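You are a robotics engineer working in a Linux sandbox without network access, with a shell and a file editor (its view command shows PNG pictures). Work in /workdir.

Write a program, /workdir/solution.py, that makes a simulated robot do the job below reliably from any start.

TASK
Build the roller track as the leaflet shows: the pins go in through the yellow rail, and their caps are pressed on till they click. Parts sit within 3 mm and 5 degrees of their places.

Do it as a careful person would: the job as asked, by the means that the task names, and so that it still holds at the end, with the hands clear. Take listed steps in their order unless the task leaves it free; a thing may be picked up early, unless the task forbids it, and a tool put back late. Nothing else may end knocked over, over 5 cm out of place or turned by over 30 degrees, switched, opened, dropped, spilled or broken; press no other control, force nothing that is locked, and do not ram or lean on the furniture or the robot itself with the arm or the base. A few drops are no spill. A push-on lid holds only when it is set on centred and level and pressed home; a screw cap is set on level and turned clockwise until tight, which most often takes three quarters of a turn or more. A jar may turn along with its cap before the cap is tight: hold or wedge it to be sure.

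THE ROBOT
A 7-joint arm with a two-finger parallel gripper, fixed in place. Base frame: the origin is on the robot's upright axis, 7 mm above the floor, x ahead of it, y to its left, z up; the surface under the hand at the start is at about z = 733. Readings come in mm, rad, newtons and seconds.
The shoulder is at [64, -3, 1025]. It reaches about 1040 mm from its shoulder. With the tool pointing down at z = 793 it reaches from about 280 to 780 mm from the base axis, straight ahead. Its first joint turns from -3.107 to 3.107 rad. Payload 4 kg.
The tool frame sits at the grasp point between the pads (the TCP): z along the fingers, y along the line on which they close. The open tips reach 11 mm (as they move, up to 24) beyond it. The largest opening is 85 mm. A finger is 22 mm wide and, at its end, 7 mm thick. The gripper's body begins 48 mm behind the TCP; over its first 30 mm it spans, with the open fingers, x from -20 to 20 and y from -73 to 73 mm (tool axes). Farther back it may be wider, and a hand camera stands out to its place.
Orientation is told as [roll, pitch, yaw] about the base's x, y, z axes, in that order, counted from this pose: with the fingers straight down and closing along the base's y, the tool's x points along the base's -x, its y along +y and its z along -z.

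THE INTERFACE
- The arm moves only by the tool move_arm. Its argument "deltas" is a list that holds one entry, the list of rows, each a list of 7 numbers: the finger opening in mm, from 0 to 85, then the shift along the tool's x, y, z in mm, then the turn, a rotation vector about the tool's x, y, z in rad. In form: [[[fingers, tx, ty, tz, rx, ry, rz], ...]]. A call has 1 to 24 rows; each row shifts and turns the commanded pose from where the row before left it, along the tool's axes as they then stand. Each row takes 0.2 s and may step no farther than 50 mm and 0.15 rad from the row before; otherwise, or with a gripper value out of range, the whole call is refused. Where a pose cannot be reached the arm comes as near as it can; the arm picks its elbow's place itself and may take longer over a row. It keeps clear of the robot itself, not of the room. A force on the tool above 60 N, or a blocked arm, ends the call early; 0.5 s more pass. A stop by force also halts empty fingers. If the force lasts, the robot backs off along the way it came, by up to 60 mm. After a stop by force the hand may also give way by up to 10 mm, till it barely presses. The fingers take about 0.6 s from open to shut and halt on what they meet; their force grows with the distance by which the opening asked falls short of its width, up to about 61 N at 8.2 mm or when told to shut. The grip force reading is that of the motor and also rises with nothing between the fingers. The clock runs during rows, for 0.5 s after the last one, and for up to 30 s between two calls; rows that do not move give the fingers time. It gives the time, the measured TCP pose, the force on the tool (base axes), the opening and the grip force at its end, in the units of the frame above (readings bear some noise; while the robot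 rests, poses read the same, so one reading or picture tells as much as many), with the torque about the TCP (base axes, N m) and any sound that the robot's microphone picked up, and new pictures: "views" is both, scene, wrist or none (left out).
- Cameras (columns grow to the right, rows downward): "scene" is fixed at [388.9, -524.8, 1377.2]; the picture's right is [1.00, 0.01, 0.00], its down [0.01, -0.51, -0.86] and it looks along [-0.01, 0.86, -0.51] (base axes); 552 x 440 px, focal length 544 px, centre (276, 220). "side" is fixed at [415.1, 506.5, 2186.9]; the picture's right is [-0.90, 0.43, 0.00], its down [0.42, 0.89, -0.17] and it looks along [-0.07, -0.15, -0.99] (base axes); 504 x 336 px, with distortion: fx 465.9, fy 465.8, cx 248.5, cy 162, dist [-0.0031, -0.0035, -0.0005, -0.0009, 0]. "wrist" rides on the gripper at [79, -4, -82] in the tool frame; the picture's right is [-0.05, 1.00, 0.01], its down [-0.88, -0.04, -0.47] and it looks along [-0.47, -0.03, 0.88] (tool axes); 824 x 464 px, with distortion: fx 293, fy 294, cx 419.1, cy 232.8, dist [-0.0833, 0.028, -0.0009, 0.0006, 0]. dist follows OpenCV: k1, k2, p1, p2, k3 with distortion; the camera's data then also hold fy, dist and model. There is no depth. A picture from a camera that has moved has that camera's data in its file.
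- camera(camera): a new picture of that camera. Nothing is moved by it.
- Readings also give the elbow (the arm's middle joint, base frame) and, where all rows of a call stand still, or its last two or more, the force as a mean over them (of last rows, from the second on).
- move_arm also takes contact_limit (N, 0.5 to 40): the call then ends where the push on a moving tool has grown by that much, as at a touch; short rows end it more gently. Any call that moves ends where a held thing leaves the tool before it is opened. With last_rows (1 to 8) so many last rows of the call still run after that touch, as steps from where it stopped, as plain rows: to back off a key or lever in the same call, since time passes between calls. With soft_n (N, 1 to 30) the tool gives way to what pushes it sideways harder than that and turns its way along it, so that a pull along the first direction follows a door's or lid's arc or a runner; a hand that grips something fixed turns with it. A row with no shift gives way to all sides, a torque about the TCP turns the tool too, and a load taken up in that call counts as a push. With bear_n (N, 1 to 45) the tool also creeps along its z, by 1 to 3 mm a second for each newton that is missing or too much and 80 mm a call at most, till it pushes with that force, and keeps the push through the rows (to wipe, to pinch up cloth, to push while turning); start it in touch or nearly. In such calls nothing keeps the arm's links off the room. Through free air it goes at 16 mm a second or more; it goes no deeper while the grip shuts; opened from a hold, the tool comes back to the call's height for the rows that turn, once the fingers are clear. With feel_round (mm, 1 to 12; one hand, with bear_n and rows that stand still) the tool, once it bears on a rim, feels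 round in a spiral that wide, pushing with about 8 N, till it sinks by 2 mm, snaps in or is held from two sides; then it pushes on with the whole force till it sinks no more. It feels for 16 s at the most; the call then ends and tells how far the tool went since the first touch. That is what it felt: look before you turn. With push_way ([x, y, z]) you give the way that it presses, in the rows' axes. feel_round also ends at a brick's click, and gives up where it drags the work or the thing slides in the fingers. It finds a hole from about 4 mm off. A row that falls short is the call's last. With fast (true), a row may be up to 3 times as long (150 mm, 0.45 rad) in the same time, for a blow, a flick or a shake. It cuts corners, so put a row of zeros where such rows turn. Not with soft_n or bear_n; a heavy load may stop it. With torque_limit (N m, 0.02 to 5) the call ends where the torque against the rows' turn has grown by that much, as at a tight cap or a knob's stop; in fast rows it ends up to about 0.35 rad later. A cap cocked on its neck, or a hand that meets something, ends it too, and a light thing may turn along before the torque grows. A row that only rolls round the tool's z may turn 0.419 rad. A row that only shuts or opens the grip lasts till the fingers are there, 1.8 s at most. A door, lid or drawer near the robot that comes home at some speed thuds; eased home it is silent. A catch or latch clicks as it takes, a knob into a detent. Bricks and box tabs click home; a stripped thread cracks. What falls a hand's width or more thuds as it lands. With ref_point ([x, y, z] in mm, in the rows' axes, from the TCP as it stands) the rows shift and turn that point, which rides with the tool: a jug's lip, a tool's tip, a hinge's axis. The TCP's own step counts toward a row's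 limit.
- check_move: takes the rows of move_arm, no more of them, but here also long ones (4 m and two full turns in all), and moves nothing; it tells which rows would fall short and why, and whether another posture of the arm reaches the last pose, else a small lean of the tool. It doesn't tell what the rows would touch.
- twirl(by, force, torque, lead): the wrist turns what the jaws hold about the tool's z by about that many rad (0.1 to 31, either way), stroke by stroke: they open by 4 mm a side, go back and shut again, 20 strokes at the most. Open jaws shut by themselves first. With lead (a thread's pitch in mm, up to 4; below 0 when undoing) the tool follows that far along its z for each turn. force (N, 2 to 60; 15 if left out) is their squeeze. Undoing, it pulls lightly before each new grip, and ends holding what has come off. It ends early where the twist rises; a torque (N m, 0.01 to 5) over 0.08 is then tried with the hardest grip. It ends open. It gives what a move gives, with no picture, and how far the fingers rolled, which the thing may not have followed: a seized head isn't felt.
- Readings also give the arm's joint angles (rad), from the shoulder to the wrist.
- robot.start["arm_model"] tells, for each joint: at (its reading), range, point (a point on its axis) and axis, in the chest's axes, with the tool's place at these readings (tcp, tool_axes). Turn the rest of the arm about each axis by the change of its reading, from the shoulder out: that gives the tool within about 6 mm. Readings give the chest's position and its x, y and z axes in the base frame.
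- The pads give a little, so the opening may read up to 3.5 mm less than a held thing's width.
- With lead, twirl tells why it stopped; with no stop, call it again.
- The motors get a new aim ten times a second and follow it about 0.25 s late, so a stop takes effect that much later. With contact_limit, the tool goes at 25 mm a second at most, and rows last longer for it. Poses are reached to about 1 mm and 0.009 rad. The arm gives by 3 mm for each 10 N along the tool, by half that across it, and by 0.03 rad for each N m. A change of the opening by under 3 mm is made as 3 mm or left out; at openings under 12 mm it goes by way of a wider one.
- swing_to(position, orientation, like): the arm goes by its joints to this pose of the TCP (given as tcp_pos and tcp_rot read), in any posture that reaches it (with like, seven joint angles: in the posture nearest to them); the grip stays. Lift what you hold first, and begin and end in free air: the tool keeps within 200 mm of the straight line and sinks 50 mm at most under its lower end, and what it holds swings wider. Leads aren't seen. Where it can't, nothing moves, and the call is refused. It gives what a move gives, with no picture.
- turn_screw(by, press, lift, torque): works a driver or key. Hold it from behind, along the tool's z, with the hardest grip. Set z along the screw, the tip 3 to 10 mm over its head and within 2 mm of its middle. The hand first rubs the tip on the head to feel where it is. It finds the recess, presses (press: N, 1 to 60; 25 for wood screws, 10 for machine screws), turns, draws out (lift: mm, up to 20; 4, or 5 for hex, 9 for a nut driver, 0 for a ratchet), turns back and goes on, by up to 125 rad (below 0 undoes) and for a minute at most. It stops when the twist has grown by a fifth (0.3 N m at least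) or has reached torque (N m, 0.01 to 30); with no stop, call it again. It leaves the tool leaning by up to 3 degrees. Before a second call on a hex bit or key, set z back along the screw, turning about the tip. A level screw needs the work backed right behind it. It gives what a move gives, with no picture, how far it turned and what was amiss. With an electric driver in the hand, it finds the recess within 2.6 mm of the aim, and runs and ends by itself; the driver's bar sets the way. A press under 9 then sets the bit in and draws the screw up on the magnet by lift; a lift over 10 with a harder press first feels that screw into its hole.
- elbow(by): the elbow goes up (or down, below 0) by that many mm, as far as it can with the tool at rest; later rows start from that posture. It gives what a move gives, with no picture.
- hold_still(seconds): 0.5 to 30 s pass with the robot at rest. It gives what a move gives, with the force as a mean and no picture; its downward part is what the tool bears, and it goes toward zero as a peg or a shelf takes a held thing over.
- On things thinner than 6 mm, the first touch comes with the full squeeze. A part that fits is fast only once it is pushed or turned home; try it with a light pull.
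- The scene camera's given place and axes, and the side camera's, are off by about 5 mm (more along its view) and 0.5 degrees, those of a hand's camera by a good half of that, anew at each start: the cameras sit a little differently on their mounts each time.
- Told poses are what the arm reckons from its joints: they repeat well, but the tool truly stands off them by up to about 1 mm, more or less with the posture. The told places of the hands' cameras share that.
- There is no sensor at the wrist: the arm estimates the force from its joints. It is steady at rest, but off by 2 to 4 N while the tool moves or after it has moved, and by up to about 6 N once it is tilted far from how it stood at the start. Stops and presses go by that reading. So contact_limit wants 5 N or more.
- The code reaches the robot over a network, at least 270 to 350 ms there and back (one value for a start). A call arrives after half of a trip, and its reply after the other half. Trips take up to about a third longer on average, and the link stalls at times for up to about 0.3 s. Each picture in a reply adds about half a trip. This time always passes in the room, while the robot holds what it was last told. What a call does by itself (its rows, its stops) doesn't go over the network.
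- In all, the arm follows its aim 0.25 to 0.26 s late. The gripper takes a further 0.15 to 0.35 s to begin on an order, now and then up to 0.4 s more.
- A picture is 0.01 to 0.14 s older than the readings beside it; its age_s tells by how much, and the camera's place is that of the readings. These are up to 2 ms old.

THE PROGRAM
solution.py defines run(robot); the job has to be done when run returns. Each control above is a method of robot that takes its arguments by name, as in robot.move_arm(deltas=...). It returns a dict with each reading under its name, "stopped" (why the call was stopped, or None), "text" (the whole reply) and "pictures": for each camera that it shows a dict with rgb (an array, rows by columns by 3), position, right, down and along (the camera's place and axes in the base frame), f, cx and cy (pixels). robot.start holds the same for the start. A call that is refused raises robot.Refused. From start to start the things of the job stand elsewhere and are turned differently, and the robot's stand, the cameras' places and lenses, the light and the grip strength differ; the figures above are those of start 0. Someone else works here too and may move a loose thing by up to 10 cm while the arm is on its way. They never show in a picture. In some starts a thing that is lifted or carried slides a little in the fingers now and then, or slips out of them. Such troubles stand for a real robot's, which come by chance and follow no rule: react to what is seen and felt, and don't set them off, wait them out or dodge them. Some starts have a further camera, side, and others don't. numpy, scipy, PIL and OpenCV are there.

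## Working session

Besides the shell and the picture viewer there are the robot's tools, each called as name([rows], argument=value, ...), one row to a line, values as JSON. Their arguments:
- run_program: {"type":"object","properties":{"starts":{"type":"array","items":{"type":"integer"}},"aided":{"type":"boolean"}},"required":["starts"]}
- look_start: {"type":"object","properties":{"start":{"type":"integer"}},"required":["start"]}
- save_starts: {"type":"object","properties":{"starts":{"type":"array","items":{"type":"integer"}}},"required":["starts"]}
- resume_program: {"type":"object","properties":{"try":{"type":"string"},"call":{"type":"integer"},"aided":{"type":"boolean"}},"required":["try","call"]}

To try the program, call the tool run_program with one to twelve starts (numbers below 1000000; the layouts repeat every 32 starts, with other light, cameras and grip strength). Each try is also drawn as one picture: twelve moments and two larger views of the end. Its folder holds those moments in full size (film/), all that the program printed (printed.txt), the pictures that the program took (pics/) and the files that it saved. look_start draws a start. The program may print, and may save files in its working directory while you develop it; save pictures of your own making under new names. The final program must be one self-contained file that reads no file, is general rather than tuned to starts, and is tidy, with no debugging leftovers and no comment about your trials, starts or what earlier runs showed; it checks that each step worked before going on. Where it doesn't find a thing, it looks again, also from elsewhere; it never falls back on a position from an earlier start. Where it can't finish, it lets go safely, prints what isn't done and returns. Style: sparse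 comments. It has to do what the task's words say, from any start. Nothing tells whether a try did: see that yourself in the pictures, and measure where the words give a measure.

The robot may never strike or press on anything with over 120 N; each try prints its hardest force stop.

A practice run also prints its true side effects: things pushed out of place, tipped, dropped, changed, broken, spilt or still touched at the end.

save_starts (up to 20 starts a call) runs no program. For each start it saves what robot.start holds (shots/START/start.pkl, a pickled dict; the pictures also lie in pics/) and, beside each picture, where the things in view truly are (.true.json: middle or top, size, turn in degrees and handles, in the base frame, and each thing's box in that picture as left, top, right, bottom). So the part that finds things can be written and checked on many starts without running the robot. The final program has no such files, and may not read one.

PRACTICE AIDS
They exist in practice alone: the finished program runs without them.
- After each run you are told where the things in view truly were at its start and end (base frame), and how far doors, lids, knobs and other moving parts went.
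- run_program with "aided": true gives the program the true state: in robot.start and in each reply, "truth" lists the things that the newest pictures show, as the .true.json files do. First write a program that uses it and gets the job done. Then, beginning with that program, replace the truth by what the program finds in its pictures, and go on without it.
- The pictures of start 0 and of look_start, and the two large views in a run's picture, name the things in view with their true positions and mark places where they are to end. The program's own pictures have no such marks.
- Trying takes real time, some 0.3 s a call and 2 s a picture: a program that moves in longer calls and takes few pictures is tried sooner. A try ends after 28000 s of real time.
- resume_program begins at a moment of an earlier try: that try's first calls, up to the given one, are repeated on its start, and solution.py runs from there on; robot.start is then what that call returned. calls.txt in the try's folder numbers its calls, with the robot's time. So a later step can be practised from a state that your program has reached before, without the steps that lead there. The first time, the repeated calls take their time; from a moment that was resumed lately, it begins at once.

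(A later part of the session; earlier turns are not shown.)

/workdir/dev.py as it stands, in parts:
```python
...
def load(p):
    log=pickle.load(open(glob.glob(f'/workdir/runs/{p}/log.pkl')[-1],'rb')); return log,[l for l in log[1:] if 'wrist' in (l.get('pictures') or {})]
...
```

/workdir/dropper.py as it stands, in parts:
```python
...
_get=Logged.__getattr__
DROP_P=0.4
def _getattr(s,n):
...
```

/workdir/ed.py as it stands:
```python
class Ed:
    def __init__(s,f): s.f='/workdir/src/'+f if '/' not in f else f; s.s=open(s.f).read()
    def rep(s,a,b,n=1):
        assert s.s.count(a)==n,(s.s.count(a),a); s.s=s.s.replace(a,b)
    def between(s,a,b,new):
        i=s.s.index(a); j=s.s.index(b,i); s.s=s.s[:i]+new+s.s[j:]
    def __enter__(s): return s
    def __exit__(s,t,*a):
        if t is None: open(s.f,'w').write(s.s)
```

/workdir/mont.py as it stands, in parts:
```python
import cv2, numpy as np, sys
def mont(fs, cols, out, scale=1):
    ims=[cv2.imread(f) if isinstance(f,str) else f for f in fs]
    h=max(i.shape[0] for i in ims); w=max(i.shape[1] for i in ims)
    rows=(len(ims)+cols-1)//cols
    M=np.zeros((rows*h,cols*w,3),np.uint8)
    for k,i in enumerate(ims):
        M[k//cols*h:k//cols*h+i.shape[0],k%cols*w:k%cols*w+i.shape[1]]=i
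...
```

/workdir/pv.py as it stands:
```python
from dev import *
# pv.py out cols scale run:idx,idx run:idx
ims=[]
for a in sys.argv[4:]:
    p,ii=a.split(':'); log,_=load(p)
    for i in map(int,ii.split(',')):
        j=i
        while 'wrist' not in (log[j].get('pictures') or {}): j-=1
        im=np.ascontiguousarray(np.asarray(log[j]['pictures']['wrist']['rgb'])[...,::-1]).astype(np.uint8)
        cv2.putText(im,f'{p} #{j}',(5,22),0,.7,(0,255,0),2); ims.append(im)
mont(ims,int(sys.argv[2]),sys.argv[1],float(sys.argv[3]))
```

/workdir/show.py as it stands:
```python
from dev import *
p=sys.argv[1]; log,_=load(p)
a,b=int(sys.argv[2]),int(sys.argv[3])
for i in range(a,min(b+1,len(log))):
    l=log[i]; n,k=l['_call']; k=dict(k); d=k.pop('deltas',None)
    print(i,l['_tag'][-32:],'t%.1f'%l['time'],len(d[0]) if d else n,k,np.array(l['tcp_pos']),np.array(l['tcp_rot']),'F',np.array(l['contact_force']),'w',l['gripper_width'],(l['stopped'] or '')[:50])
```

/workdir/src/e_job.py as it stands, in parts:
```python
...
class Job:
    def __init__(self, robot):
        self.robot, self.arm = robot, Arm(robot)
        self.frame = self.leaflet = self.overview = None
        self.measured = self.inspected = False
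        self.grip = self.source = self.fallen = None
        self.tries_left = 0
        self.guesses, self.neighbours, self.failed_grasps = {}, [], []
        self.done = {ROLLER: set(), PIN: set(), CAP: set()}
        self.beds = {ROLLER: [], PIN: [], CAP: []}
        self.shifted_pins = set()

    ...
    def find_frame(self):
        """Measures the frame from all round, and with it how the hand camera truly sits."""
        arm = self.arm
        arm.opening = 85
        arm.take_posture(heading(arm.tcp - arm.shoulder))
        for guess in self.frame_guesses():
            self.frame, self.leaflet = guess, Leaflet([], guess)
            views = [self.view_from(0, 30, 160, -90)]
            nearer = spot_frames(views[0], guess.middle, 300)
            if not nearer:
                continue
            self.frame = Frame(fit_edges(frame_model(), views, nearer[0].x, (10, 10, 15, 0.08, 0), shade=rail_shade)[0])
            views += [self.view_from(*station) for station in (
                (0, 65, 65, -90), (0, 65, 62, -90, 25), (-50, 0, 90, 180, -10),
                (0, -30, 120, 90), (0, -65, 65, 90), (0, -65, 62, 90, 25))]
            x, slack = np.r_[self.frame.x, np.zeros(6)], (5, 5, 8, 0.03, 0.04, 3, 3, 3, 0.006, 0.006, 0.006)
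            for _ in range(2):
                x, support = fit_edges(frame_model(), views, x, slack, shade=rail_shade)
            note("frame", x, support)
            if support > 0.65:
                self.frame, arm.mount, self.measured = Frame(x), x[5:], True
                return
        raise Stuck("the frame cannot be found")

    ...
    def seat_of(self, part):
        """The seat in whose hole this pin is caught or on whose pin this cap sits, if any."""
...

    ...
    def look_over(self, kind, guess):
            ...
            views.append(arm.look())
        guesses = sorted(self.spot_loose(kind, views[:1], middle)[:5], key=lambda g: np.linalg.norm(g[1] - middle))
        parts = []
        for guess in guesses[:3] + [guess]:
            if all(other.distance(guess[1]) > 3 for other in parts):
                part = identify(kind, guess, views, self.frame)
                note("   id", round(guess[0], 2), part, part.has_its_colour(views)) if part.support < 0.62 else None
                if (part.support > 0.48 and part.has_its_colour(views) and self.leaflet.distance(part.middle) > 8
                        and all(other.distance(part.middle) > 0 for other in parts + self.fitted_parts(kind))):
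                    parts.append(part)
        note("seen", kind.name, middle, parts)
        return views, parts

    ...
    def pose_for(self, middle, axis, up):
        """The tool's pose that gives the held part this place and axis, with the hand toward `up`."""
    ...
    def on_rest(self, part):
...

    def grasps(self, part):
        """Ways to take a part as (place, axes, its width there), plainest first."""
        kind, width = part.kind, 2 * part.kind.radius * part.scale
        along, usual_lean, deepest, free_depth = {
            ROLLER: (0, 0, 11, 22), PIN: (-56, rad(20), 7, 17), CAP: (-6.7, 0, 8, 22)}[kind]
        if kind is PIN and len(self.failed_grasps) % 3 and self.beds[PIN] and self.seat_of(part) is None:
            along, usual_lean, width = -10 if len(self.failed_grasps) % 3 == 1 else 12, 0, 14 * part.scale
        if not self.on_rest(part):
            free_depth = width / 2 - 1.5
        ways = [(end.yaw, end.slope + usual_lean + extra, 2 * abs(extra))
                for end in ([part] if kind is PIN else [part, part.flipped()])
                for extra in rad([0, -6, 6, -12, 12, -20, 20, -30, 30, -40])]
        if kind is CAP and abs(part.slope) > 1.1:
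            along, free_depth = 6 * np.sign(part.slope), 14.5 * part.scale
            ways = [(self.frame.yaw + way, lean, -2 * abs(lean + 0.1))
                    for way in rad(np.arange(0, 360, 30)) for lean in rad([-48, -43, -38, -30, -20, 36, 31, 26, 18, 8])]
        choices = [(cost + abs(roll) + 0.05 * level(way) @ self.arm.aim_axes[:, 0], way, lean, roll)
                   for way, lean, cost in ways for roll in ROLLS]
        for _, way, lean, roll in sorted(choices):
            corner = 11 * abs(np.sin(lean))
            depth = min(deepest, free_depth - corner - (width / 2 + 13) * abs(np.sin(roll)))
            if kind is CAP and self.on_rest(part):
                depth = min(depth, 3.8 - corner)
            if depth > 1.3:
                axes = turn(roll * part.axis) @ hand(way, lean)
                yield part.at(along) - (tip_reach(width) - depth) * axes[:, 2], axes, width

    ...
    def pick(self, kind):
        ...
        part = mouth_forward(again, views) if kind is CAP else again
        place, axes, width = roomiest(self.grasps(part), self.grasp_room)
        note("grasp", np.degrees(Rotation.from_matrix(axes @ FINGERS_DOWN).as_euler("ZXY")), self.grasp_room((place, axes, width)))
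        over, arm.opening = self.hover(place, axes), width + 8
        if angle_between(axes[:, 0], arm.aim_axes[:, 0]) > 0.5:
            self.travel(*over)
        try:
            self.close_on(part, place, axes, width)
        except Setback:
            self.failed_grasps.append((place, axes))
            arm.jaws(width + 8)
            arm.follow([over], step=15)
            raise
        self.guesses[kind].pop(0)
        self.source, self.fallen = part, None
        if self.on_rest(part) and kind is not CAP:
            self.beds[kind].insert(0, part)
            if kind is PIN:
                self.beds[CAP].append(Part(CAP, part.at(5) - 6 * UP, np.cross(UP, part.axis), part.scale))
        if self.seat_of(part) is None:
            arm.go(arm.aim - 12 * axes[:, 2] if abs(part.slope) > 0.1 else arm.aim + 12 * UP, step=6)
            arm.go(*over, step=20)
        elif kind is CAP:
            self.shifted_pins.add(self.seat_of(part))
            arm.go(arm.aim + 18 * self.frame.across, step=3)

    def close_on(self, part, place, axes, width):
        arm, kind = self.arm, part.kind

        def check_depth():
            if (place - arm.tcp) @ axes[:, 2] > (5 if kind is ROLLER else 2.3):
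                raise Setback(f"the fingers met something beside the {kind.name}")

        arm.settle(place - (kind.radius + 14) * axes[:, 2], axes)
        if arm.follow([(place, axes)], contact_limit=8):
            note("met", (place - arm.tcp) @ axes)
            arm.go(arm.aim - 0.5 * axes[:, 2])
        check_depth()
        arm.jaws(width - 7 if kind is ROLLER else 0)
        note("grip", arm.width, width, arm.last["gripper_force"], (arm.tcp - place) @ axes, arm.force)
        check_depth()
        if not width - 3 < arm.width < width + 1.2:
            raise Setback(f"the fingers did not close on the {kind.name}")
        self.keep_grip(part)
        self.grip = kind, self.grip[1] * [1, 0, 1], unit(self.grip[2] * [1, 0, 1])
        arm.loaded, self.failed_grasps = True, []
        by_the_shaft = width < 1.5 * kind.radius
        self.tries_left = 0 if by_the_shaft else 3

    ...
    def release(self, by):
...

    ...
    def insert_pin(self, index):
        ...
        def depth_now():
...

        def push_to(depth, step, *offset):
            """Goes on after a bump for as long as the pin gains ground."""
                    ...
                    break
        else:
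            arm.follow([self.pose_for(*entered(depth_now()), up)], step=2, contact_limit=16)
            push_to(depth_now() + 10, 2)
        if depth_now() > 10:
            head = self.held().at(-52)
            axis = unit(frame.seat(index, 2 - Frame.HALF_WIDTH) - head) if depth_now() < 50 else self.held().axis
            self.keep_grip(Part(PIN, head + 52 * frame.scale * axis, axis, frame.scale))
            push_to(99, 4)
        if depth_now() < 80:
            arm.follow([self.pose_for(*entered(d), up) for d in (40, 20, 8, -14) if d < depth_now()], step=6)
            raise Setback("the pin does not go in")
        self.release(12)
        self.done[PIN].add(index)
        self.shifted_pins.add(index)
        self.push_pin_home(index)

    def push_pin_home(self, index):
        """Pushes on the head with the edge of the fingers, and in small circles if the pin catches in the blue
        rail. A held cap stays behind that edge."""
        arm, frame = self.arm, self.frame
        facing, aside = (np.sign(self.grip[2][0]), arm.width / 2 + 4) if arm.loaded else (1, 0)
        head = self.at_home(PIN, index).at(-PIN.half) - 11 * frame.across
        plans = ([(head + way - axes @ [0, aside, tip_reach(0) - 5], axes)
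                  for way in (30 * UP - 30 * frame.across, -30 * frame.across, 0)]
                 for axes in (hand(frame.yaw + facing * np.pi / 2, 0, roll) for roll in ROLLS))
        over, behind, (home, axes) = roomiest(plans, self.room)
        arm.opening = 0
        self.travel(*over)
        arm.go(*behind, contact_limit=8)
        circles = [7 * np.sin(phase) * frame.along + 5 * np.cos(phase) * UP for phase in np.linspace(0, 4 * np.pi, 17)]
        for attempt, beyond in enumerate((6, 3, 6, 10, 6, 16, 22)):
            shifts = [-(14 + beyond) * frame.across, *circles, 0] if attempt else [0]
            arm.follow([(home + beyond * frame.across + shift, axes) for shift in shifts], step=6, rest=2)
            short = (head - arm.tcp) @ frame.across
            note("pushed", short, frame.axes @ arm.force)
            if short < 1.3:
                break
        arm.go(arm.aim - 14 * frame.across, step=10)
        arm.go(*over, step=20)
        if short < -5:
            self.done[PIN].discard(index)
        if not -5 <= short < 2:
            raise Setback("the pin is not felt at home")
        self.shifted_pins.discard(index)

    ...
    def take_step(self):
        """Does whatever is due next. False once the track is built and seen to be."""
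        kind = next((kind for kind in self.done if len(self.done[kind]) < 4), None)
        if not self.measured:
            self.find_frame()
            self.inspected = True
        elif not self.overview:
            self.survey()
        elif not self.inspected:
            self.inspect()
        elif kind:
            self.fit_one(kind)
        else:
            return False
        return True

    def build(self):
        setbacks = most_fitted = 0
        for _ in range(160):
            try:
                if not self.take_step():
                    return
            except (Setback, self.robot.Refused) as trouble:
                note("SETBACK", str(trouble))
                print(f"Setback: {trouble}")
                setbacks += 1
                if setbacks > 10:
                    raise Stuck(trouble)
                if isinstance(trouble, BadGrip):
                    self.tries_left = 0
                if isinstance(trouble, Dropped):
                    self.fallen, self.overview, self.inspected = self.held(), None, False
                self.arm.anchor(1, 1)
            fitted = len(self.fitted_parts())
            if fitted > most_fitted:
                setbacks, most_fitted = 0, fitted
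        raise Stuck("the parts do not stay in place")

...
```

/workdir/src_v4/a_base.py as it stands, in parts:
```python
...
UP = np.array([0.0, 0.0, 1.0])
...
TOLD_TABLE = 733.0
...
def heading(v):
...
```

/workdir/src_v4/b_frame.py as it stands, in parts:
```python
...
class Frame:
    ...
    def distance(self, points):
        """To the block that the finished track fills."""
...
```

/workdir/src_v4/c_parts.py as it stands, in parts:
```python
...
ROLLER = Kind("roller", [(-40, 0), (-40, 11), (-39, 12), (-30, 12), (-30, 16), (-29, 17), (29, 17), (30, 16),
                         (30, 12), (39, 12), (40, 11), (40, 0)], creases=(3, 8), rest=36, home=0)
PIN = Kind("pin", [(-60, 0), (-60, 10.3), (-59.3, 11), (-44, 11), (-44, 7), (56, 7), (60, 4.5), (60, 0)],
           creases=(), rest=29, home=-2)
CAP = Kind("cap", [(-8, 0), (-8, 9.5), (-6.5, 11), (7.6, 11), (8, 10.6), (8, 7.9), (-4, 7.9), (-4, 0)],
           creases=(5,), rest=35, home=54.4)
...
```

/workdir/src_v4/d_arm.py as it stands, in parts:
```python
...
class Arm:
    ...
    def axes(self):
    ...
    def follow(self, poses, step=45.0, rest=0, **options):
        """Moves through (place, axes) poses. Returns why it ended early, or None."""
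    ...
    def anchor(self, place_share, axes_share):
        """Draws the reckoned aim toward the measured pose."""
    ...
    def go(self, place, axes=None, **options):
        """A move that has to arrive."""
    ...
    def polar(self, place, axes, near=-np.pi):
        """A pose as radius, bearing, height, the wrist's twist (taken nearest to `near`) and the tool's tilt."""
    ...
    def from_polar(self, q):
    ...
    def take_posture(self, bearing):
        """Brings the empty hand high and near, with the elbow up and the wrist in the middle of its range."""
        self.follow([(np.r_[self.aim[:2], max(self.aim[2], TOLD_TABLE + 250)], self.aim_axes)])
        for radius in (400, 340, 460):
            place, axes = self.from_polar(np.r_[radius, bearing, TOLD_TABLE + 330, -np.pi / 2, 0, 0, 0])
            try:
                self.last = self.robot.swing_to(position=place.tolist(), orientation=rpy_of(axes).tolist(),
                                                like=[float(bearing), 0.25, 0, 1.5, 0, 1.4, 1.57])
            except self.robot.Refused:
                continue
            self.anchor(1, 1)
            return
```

```bash
cd /workdir && python3 - <<'E'
from dev import *
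for r,a,b in (('032_start133',486,500),('032_start134',884,899)):
    log,_=load(r)
    for i in range(a,b): l=log[i]; print(i,l['_tag'][-22:],np.round(l['tcp_pos']),np.degrees(l['tcp_rot']).round(),np.round(l['joint angles'],2))
E
grep -v "home \|  id\|guesses" runs/032_start144/notes.txt | sed -n '/pick pin/,$p' | cut -c1-135 | sed -n 1,62p
```

```text
486 pick>close_on>jaws [336. 194. 759.] [  0. -31. -17.] [ 1.07  0.73 -0.02  2.44  1.8   0.56 -0.05]
487 pick>go [331. 195. 770.] [  0. -31. -17.] [ 1.1   0.69 -0.02  2.44  1.72  0.55  0.02]
488 pick>go [301. 204. 821.] [  0. -31. -17.] [ 1.17  0.5  -0.08  2.44  1.3   0.6   0.37]
489 ut_back>travel>rise>go [301. 203. 839.] [  0. -31. -17.] [ 1.14  0.44 -0.11  2.42  1.2   0.64  0.5 ]
490 put_back>travel [282. 451. 839.] [   0.   48. -128.] [ 0.72  0.84 -0.78  2.39  2.4   1.07 -2.51]
491 put_back>travel>go [282. 452. 802.] [   0.   48. -128.] [ 0.75  0.97 -0.74  2.39  2.48  1.19 -2.56]
492 put_back>settle>go [282. 452. 777.] [   0.   48. -128.] [ 0.77  1.05 -0.7   2.38  2.54  1.24 -2.59]
493 put_back>settle>go [282. 452. 778.] [   0.   48. -128.] [ 0.77  1.05 -0.7   2.38  2.54  1.24 -2.59]
494 put_back [282. 452. 768.] [   0.   48. -128.] [ 0.78  1.08 -0.7   2.37  2.56  1.27 -2.6 ]
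495 put_back>release>jaws [282. 452. 768.] [   0.   48. -128.] [ 0.78  1.09 -0.7   2.38  2.56  1.28 -2.6 ]
496 put_back>release [266. 431. 792.] [  -0.   48. -128.] [ 0.8   1.02 -0.73  2.46  2.51  1.31 -2.65]
497 ok_over>travel>rise>go [256. 410. 798.] [  -0.   48. -128.] [ 0.62  1.26 -1.08  2.53  2.42  1.62 -2.39]
498 ok_over>travel>rise>go [256. 409. 798.] [  -0.   48. -128.] [ 0.55  1.53 -1.35  2.53  2.42  1.89 -2.12]
499 ok_over>travel>rise>go [255. 408. 798.] [  -0.   48. -128.] [ 0.53  1.66 -1.48  2.53  2.45  2.01 -1.98]
884 pick>travel [ 648. -139.  843.] [  -0.   -1. -149.] [ 0.    0.92  0.51  1.16  2.71 -1.18 -2.1 ]
885 pick>travel>go [ 648. -139.  827.] [  -0.   -1. -149.] [ 0.01  0.94  0.51  1.18  2.7  -1.15 -2.1 ]
886 ick>close_on>settle>go [ 648. -140.  798.] [   0.   -1. -149.] [ 0.    0.97  0.49  1.19  2.7  -1.09 -2.1 ]
887 ick>close_on>settle>go [ 647. -139.  799.] [   0.   -1. -149.] [ 0.    0.97  0.49  1.2   2.7  -1.09 -2.1 ]
888 pick>close_on [ 647. -139.  774.] [  -0.   -1. -149.] [ 0.    1.01  0.48  1.21  2.68 -1.04 -2.09]
889 pick>close_on>jaws [ 647. -139.  774.] [   0.   -1. -149.] [ 0.    1.01  0.48  1.21  2.68 -1.04 -2.08]
890 pick>go [ 647. -140.  785.] [   0.   -1. -149.] [ 0.    0.99  0.49  1.2   2.68 -1.06 -2.09]
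891 pick>go [ 648. -139.  827.] [   0.   -1. -149.] [ 0.    0.94  0.5   1.17  2.72 -1.14 -2.11]
892 ess_cap>travel>rise>go [ 648. -140.  842.] [  -0.   -1. -149.] [ 0.01  0.92  0.51  1.15  2.72 -1.18 -2.11]
893 press_cap>travel [564. 157. 842.] [  0.  -0. 149.] [ 0.93  1.5   1.92  1.52  1.63 -1.93 -3.06]
894 press_cap>travel [562. 158. 842.] [  1.  -0. 149.] [ 0.94  1.49  1.91  1.52  1.65 -1.92 -3.06]
895 press_cap>travel [561. 160. 842.] [  1.  -0. 149.] [ 0.94  1.49  1.91  1.52  1.65 -1.92 -3.07]
896 put_back>travel [561. 160. 842.] [  1.  -0. 149.] [ 0.94  1.49  1.91  1.52  1.65 -1.92 -3.07]
897 put_back>travel [561. 158. 842.] [  0.  -0. 149.] [ 0.9   1.58  2.05  1.52  1.54 -2.05 -3.06]
898 put_back>travel [562. 157. 842.] [  1.  -0. 149.] [ 0.93  1.52  1.94  1.53  1.62 -1.95 -3.06]
#221 pick pin <214,528,757.5 y315 s0 @0.78 err[-0.15 -0.23 -0.47]> 0.77
#221 grasp [-44.7 0.00 -20.2] 0
#225 grip 20.90 20.95 48.00 [0.16 -0.12 -0.44] [-0.55 -0.09 -1.5]
#232 DROP (insert_pin travel) [561.0 372.2 838.5]
#232 SETBACK the part slipped out of the fingers
#254 seen pin [505.3 377.4 759.5] (<526,374,765.9 y308 s8 @0.49>)
#256 pick pin <526,374,765.3 y309 s9 @0.52> 0.00
#256 SETBACK the pin is no longer where it was
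#263 seen pin [526.3 373.9 765.9] ()
#269 seen pin [281.3 599.6 758.1] (<283,599,757.6 y315 s0 @0.77 err[-0.75 0.62 -0.35]> <318,634,757.2 y315 s-0 @0.78 err[-0.41 0.00 -0.
#271 pick pin <283,599,757.6 y315 s0 @0.73 err[-0.77 0.58 -0.40]> 0.71
#271 grasp [-44.7 6.0 -20.2] 0
#276 grip 20.90 20.95 47.70 [-0.23 -0.12 -0.14] [-1.2 0.14 -0.91]
#282 hold pin [1.00 -0.40 11.9] 12.43 <602,295,800.3 y133 s8 @0.82 err[-0.92 -0.04 0.30]> 20.90
#286 pin in 15.08 (0 0) [1.5 1.6 -3.4]
#287 pin in 98.76 () [-1.5 -0.25 -1.5]
#294 pushed -0.24 [0.52 -5.5 -2.0]
#303 seen pin [246.0 563.4 758.1] (<248,564,757.1 y315 s0 @0.77 err[-1.0 0.12 -0.89]> <318,634,757.4 y316 s-0 @0.74 err[0.17 0.34 -0.59
#305 pick pin <248,564,757.1 y315 s-0 @0.70 err[-0.78 0.03 -0.91]> 0.73
#305 grasp [-44.7 0.00 -19.7] 0
#311 grip 20.90 20.95 47.80 [0.09 -0.03 -0.15] [-0.03 -0.39 -1.3]
#317 hold pin [-0.04 0.14 0.50] 0.47 <562,258,789.3 y134 s-4 @0.87 err[0.95 -0.70 -0.73]> 20.90
#319 pin in 14.33 (0 0) [1.7 0.19 -3.2]
#320 pin in 96.97 () [0.89 1.1 -5.7]
#327 pushed -0.32 [2.9 -7.1 -0.38]
#336 seen pin [315.3 635.6 758.1] (<318,634,757.8 y315 s0 @0.75 err[-0.33 -0.00 -0.16]>)
#338 pick pin <318,634,757.9 y315 s-0 @0.73 err[-0.04 -0.05 -0.10]> 0.73
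#338 grasp [-44.6 12.0 -20.0] 0
#344 grip 20.50 20.95 47.90 [-0.09 -0.07 0.16] [-0.27 -0.20 1.4]
#350 hold pin [1.1 0.23 6.4] 3.95 <523,223,794.6 y132 s-0 @0.51> 20.50
#354 pin in 13.85 (0 0) [1.2 1.2 -3.0]
#355 pin in 91.09 () [0.40 -7.3 3.7]
#362 pushed -6.52 [0.72 2.1 -2.6]
#364 SETBACK the pin is not felt at home
#371 seen pin [386.6 283.0 758.1] ()
#377 seen pin [422.6 327.0 758.1] (<402,258,735.2 y133 s0 @0.57> <529,245,738.1 y133 s-3 @0.66 err[0.52 -1.6 -3.9]>)
#383 seen pin [402.5 257.7 735.2] (<503,255,752.7 y315 s0 @0.55>)
#389 seen pin [502.7 254.8 752.7] (<528,244,741.3 y136 s1 @0.76 err[0.61 -0.08 -0.73]>)
#391 pick pin <528,244,741.2 y136 s1 @0.73 err[0.65 -0.06 -0.78]> 0.69
#391 grasp [135.5 0.00 -20.7] 0
#397 grip 20.50 20.95 48.20 [-0.30 -0.00 -0.40] [1.4 0.45 -0.52]
#402 hold pin [0.23 0.13 0.17] 0.11 <524,222,788.4 y133 s-4 @0.86 err[1.1 -0.41 -0.57]> 20.50
#407 pin in 14.44 (0 0) [-0.04 1.4 -3.3]
#410 DROP (insert_pin push_to) [514.4 263.7 792.5]
#410 SETBACK the part slipped out of the fingers
#433 seen pin [473.4 307.1 759.5] ()
#439 seen pin [485.0 292.0 758.1] (<414,318,745.2 y317 s19 @0.60> <400,261,735.3 y312 s-4 @0.50>)
#445 seen pin [414.2 317.6 745.2] ()
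#452 seen pin [541.0 351.5 758.1] ()
#458 seen pin [385.6 284.0 758.1] (<388,273,734.9 y133 s0 @0.51>)
#460 pick pin <388,273,734.8 y134 s0 @0.50> 0.44
#460 grasp [133.5 -6.0 -8.5] -2.59
#461   !! pick>close_on>settle>go stopped in row 3: the force on the tool changed by as much a 
#463 SETBACK stopped in row 3: the force on the tool changed by as much as was asked; the commanded pose now lies on the row's line, as
#470 seen pin [388.0 272.8 734.9] (<388,273,734.4 y133 s-0 @0.49>)
#472 pick pin <388,273,734.4 y133 s-0 @0.48> 0.45
#472 grasp [133.4 0.00 0.21] -9.09
#475   !! pick>close_on stopped in row 1: the force on the tool changed by as much a 
#475 met [1.0 -0.13 22.5]
#478 SETBACK the fingers met something beside the pin
#485 seen pin [388.0 272.7 734.4] (<388,273,734.0 y133 s1 @0.55>)
#487 pick pin <388,273,734.0 y133 s0 @0.53> 0.47
```

```bash
cd /workdir && python3 pv.py v/a.png 2 0.75 032_start144:254,282,350,433; python3 show.py 032_start144 347 357 | cut -c1-200
```

```text
347 insert_pin>travel>rise>go t723.6 1 {} [252.7 673.1 838.5] [ 0.22 -0.35 -0.85] F [ 0.  -0.3 -2.5] w 20.5 
348 insert_pin>travel t729.2 24 {} [482.  450.5 838.4] [ 0.08 -0.04 -2.38] F [ 0.7 -0.1 -2.9] w 20.5 
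349 insert_pin>travel t732.6 13 {} [563.6 179.7 839.4] [-0.   -0.28  2.33] F [ 0.4  1.1 -3. ] w 20.5 
350 insert_pin>travel>go t734.8 3 {'contact_limit': 15, 'views': 'wrist'} [562.3 180.4 808.1] [ 0.   -0.28  2.33] F [ 0.6  0.5 -4.1] w 20.5 
351 insert_pin>settle>go t738.1 4 {'contact_limit': 15} [566.8 208.6 795.9] [-0.01 -0.21  2.36] F [-0.4  0.6 -3.3] w 20.5 
352 insert_pin>settle>go t739.3 2 {'contact_limit': 15} [566.7 208.5 795.8] [-0.01 -0.21  2.36] F [-0.4  0.6 -3.4] w 20.5 
353 insert_pin>settle>go t740.5 2 {'contact_limit': 15} [567.5 208.2 795.3] [-0.01 -0.21  2.36] F [ 0.1  0.2 -2.7] w 20.5 
354 insert_pin>push_to t743.1 9 {'contact_limit': 10} [555.7 220.2 792.4] [-0.   -0.23  2.36] F [ 0.   1.7 -3. ] w 20.5 
355 insert_pin>push_to t748.3 22 {'contact_limit': 16} [506.1 273.5 791.7] [-0.02 -0.27  2.35] F [ 5.3 -5.   3.7] w 20.5 
356 insert_pin>release>jaws t750.5 3 {} [506.1 273.6 791.8] [-0.01 -0.27  2.35] F [-0.6  0.5 -0.4] w 32.8 
357 insert_pin>release t751.9 3 {} [506.6 271.1 821.1] [-0.01 -0.27  2.36] F [-0.3  0.4 -2.5] w 32.8 
```

View /workdir/v/a.png

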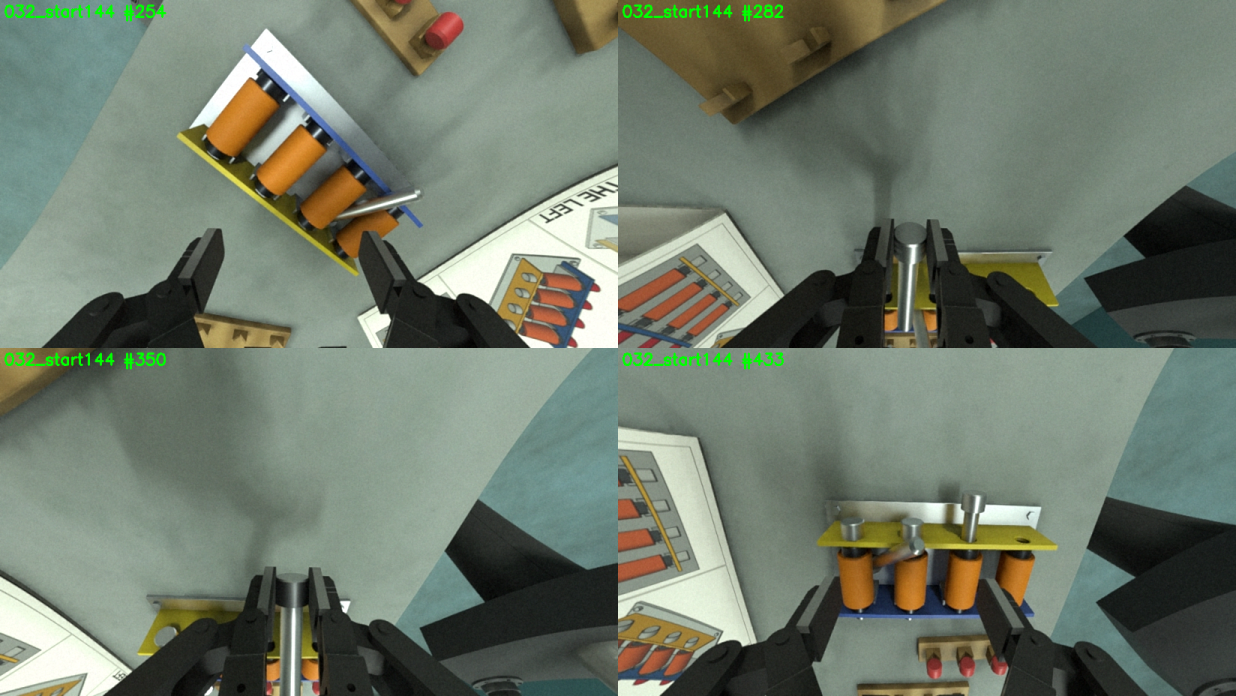

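```bash
cd /workdir && f(){ grep "DROP\|pick cap\|grasp\|met \[\|put back\|hold cap\|did not\|blocked\|rests\|level" runs/$1/notes.txt | sed -n '/pick cap/,$p' | sed -n '/DROP/,$p' | sed 's/ err\[[^]]*\]//' | cut -c1-95; }; f 032_start136 | head -42; grep " round" runs/032_start136/notes.txt | sed -n '3,8p' | cut -c1-100; echo; f 032_start151 | grep -v "rests\|level\|hold" | tail -24
```

```text
#456 DROP (press_cap settle) [550.4 370.7 803.1]
#487 pick cap <494,425,740.5 y323 s0 @0.72> 0.88
#487 grasp [-37.4 0.00 -0.29] 0
#496 hold cap [0.10 0.15 -0.02] -0.14 <546,374,801.1 y318 s-0 @0.76> 21.20
#500 rests [0.98 3.6 0.44] [0.93 3.1 4.2]
#501 level [0.15 0.64 -4.1] [1.8 1.1 -0.91]
#504 SETBACK the cap did not click
#514 hold cap [0.08 0.01 0.02] 0.10 <546,374,800.4 y318 s-0 @0.96> 21.20
#521 rests [1.3 3.8 -0.19] [3.1 3.7 4.1]
#522 level [0.28 0.74 -4.1] [0.70 2.8 -1.1]
#525 SETBACK the cap did not click
#535 hold cap [-0.04 0.00 0.02] 0.08 <547,374,801.0 y318 s0 @0.77> 21.20
#540 put back <758,27,752.5 y257 s0 @0.00> [0.00 0.00]
#551 pick cap <758,27,753.0 y77 s0 @0.72> 0.79
#551 grasp [-103.2 0.00 0.10] 0
#561 hold cap [-0.38 0.06 0.03] 0.25 <545,373,800.6 y317 s0 @0.81> 21.20
#566 rests [-0.58 -0.56 -1.2] [2.4 1.3 1.5]
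#567 level [-0.22 -0.82 -1.8] [1.6 0.64 2.6]
#583 pick cap <444,429,763.7 y156 s0 @0.81> 0.89
#583 grasp [156.2 0.00 -0.05] 0
#594 hold cap [0.22 -0.00 1.1] -2.03 <509,333,802.1 y317 s-2 @0.82> 22.00
#601 rests [-0.05 -0.51 -0.25] [0.93 -0.88 4.3]
#602 level [0.21 -1.1 -0.47] [1.7 -0.03 5.1]
#618 pick cap <466,476,763.9 y155 s0 @0.66> 0.77
#618 grasp [-24.8 0.00 0.16] 0
#628 DROP (press_cap travel) [476.9 431.2 840.2]
#658 pick cap <444,337,741.2 y318 s1 @0.79> 0.77
#658 grasp [-42.2 0.00 -0.64] 0
#661 met [0.21 -0.24 9.7]
#673 pick cap <444,337,741.2 y317 s2 @0.74> 0.90
#673 grasp [-42.8 -9.0 -1.6] 0
#675 met [0.06 0.11 4.4]
#687 pick cap <444,337,742.1 y318 s5 @0.60> 0.84
#687 grasp [-41.3 9.0 -5.1] 0
#692 met [-0.67 -0.48 10.1]
#704 pick cap <444,337,740.9 y318 s-1 @0.73> 0.78
#704 grasp [-42.8 15.0 1.2] 0
#706 met [-0.38 -1.3 9.7]
#718 pick cap <444,337,740.9 y318 s-0 @0.73> 0.87
#718 grasp [-42.2 -6.0 6.2] 0
#720 met [0.12 -1.0 5.3]
#732 pick cap <444,337,741.4 y318 s0 @0.74> 0.91
#569 round 11.00 now [0.91 -2.7 0.45] gap 1.58 [-17.8 1.8 6.8] 21.20 
#570 round 11.82 now [0.79 -3.8 0.52] gap 0.42 [-18.3 0.90 7.2] 21.20 SNAP
#604 round 11.00 now [0.78 -2.6 -0.54] gap 1.42 [-15.2 0.89 4.4] 21.20 
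#605 round 11.82 now [0.50 -3.6 -0.24] gap 0.36 [-20.1 3.0 3.3] 21.20 SNAP
#803 round 11.00 now [0.72 -3.0 1.4] gap 1.47 [-17.3 2.6 4.7] 21.20 
#804 round 11.82 now [0.53 -5.2 1.5] gap -0.69 [-20.6 5.4 5.4] 21.20 SNAP

#1107 pick cap <454,575,749.8 y30 s0 @0.74> 0.73
#1107 grasp [-150.0 0.00 0.46] 0
#1125 DROP (press_cap) [426.4 454.6 798.3]
#1150 pick cap <430,451,783.1 y316 s10 @0.96> 0.97
#1150 grasp [-43.9 0.00 -10.4] 0
#1157   !! press_cap>push_pin_home>travel>rise>go stopped in row 2: the arm was blocked; the co
#1157 SETBACK stopped in row 2: the arm was blocked; the commanded pose is now the measured one
#1158   !! press_cap>push_pin_home>travel>rise>go stopped in row 2: the arm was blocked; the co
#1158 SETBACK stopped in row 2: the arm was blocked; the commanded pose is now the measured one
#1161 DROP (press_cap travel) [421.8 456.7 848.3]
#1185 pick cap <433,448,783.5 y317 s-0 @0.93> 0.96
#1185 grasp [-42.7 0.00 0.16] 0
#1193 DROP (press_cap travel) [516.3 361.8 847.4]
#1223 pick cap <564,340,747.5 y1 s89 @0.83> 0.80
#1223 grasp [137.6 0.00 -31.0] 0
#1237 put back <190,663,762.9 y209 s12 @0.00> [12.0 0.00]
#1248 pick cap <189,658,761.1 y209 s0 @0.92> 0.95
#1248 grasp [-151.3 -0.00 -0.30] 0
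#1257 DROP (press_cap travel) [195.0 662.0 846.9]
#1281 pick cap <186,659,761.9 y208 s0 @0.87> 0.95
#1281 grasp [-152.2 -0.00 -0.30] 0
#1289 DROP (press_cap travel) [193.0 661.2 847.8]
#1313 pick cap <184,657,761.4 y208 s0 @0.91> 0.98
#1313 grasp [-151.8 0.00 -0.13] 0
```

```bash
cd /workdir && python3 - <<'E'
from ed import Ed
with Ed('d_arm.py') as e:
    e.rep('''        """Brings the empty hand high and near, with the elbow up and the wrist in the middle of its range."""
        self.follow([(np.r_[self.aim[:2], max(self.aim[2], TOLD_TABLE + 250)], self.aim_axes)])
''','''        """Brings the hand high and near, with the elbow up and the wrist in the middle of its range."""
        radius, here, height, twist = self.polar(self.aim, self.aim_axes)[:4]
        self.follow([self.from_polar(np.r_[np.clip(radius, 380, 620), here, max(height, TOLD_TABLE + 250), twist, 0, 0, 0])])
''')
with Ed('e_job.py') as e:
    e.rep('''                self.arm.anchor(1, 1)
            fitted =''','''                self.arm.anchor(1, 1)
                self.cramped = "out of reach" in str(trouble)
            fitted =''')
    e.rep("self.measured = self.inspected = False","self.measured = self.inspected = False\n        self.cramped = True")
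    e.rep('''        arm.opening = 85
        arm.take_posture(heading(arm.tcp - arm.shoulder))
        for guess''','''        arm.opening = 85
        for guess''')
    e.rep('''        if not self.measured:
            self.find_frame()''','''        if self.cramped:
            self.arm.take_posture(heading(self.arm.tcp - self.arm.shoulder))
            self.cramped = False
        elif not self.measured:
            self.find_frame()''')
    e.rep('''        def check_depth():
            if (place - arm.tcp) @ axes[:, 2] > (5 if kind is ROLLER else 2.3):
''','''        def check_depth():
            if (place - arm.tcp) @ axes[:, 2] > may_lack:
''')
    e.rep('''        arm, kind = self.arm, part.kind

''','''        arm, kind = self.arm, part.kind
        may_lack = {ROLLER: (5, 9), PIN: (2.3, 4.5), CAP: (2.3, 2.3)}[kind][len(self.failed_grasps) > 2]

''')
    e.rep('''        if not self.on_rest(part):
            free_depth =''','''        if kind is ROLLER:
            along = (0, 15, -15)[len(self.failed_grasps) % 3]
        if not self.on_rest(part):
            free_depth =''')
    e.rep('''            self.shifted_pins.add(self.seat_of(part))
            arm.go(arm.aim + 18 * self.frame.across, step=3)
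''','''            self.shifted_pins.add(self.seat_of(part))
            across = self.frame.across
            arm.follow([self.pose_for(part.middle + out * across, -across, -axes[:, 2]) for out in (0, 20)], step=3)
''')
    e.rep('''                        and all(other.distance(part.middle) > 0 for''','''                        and part.middle[2] > self.frame.table + 0.5 * kind.radius
                        and all(other.distance(part.middle) > 0 for''')
    e.rep('''        except Setback:
            if arm.loaded:
                arm.follow([(arm.aim + 18 * frame.across, arm.aim_axes)], step=3)
            raise
        self.release(12)
''','''        except Setback:
            if not arm.clicked:
                if arm.loaded:
                    arm.follow([(arm.aim + 18 * frame.across, arm.aim_axes)], step=3)
                raise
        self.release(12)
''')
    # a pin that slips when well inside is pushed on
    e.rep('''            push_to(99, 4)
        if depth_now() < 80:
''','''            try:
                push_to(99, 4)
            except Dropped:
                if depth_now() < 60:
                    raise
        if arm.loaded and depth_now() < 80:
''')
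    e.rep('''        self.release(12)
        self.done[PIN].add(index)
        self.shifted_pins.add(index)
        self.push_pin_home(index)

    def push_pin_home(self, index):''','''        run_up = max(30, 118 - depth_now())
        self.release(12)
        self.done[PIN].add(index)
        self.shifted_pins.add(index)
        self.push_pin_home(index, run_up)

    def push_pin_home(self, index, run_up=35):''')
    e.rep("(30 * UP - 30 * frame.across, -30 * frame.across, 0)","(30 * UP - run_up * frame.across, -run_up * frame.across, 0)")
E
grep -n "release" src/e_job.py; python3 - <<'E'
import pickle,numpy as np,glob
R=[]
for f in glob.glob('/workdir/shots/*/start.pkl'):
    s=pickle.load(open(f,'rb')); R.append([np.hypot(s['tcp_pos'][0]-64,s['tcp_pos'][1]),s['tcp_pos'][2],*np.abs(s['tcp_rot'][:2])])
print(np.min(R,0),np.max(R,0))
E
```

```text
412:    def release(self, by):
439:        self.release(6)
460:        self.release(8)
516:        self.release(12)
594:        self.release(12)
[340.76643027 994.7          0.           0.        ] [4.93634075e+02 1.10830000e+03 2.00000000e-03 2.00000000e-03]
```

```bash
cd /workdir && python3 - <<'E'
from ed import Ed
with Ed('d_arm.py') as e:
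    e.rep('''        self.follow([self.from_polar(np.r_[np.clip(radius, 380, 620), here, max(height, TOLD_TABLE + 250), twist, 0, 0, 0])])
''','''        upright = np.r_[np.clip(radius, 380, 620), here, max(height, TOLD_TABLE + 250), twist, 0, 0, 0]
        self.follow([(np.r_[self.aim[:2], max(height, TOLD_TABLE + 115)], self.aim_axes)])
        self.follow([self.from_polar(upright)])
''')
E
sed -i 's/DROP_P=0.4/DROP_P=0.3/' dropper.py; python3 build.py logger.py dropper.py; rm -rf runs/00* runs/01[0-7]*
```

```text
(no output)
```

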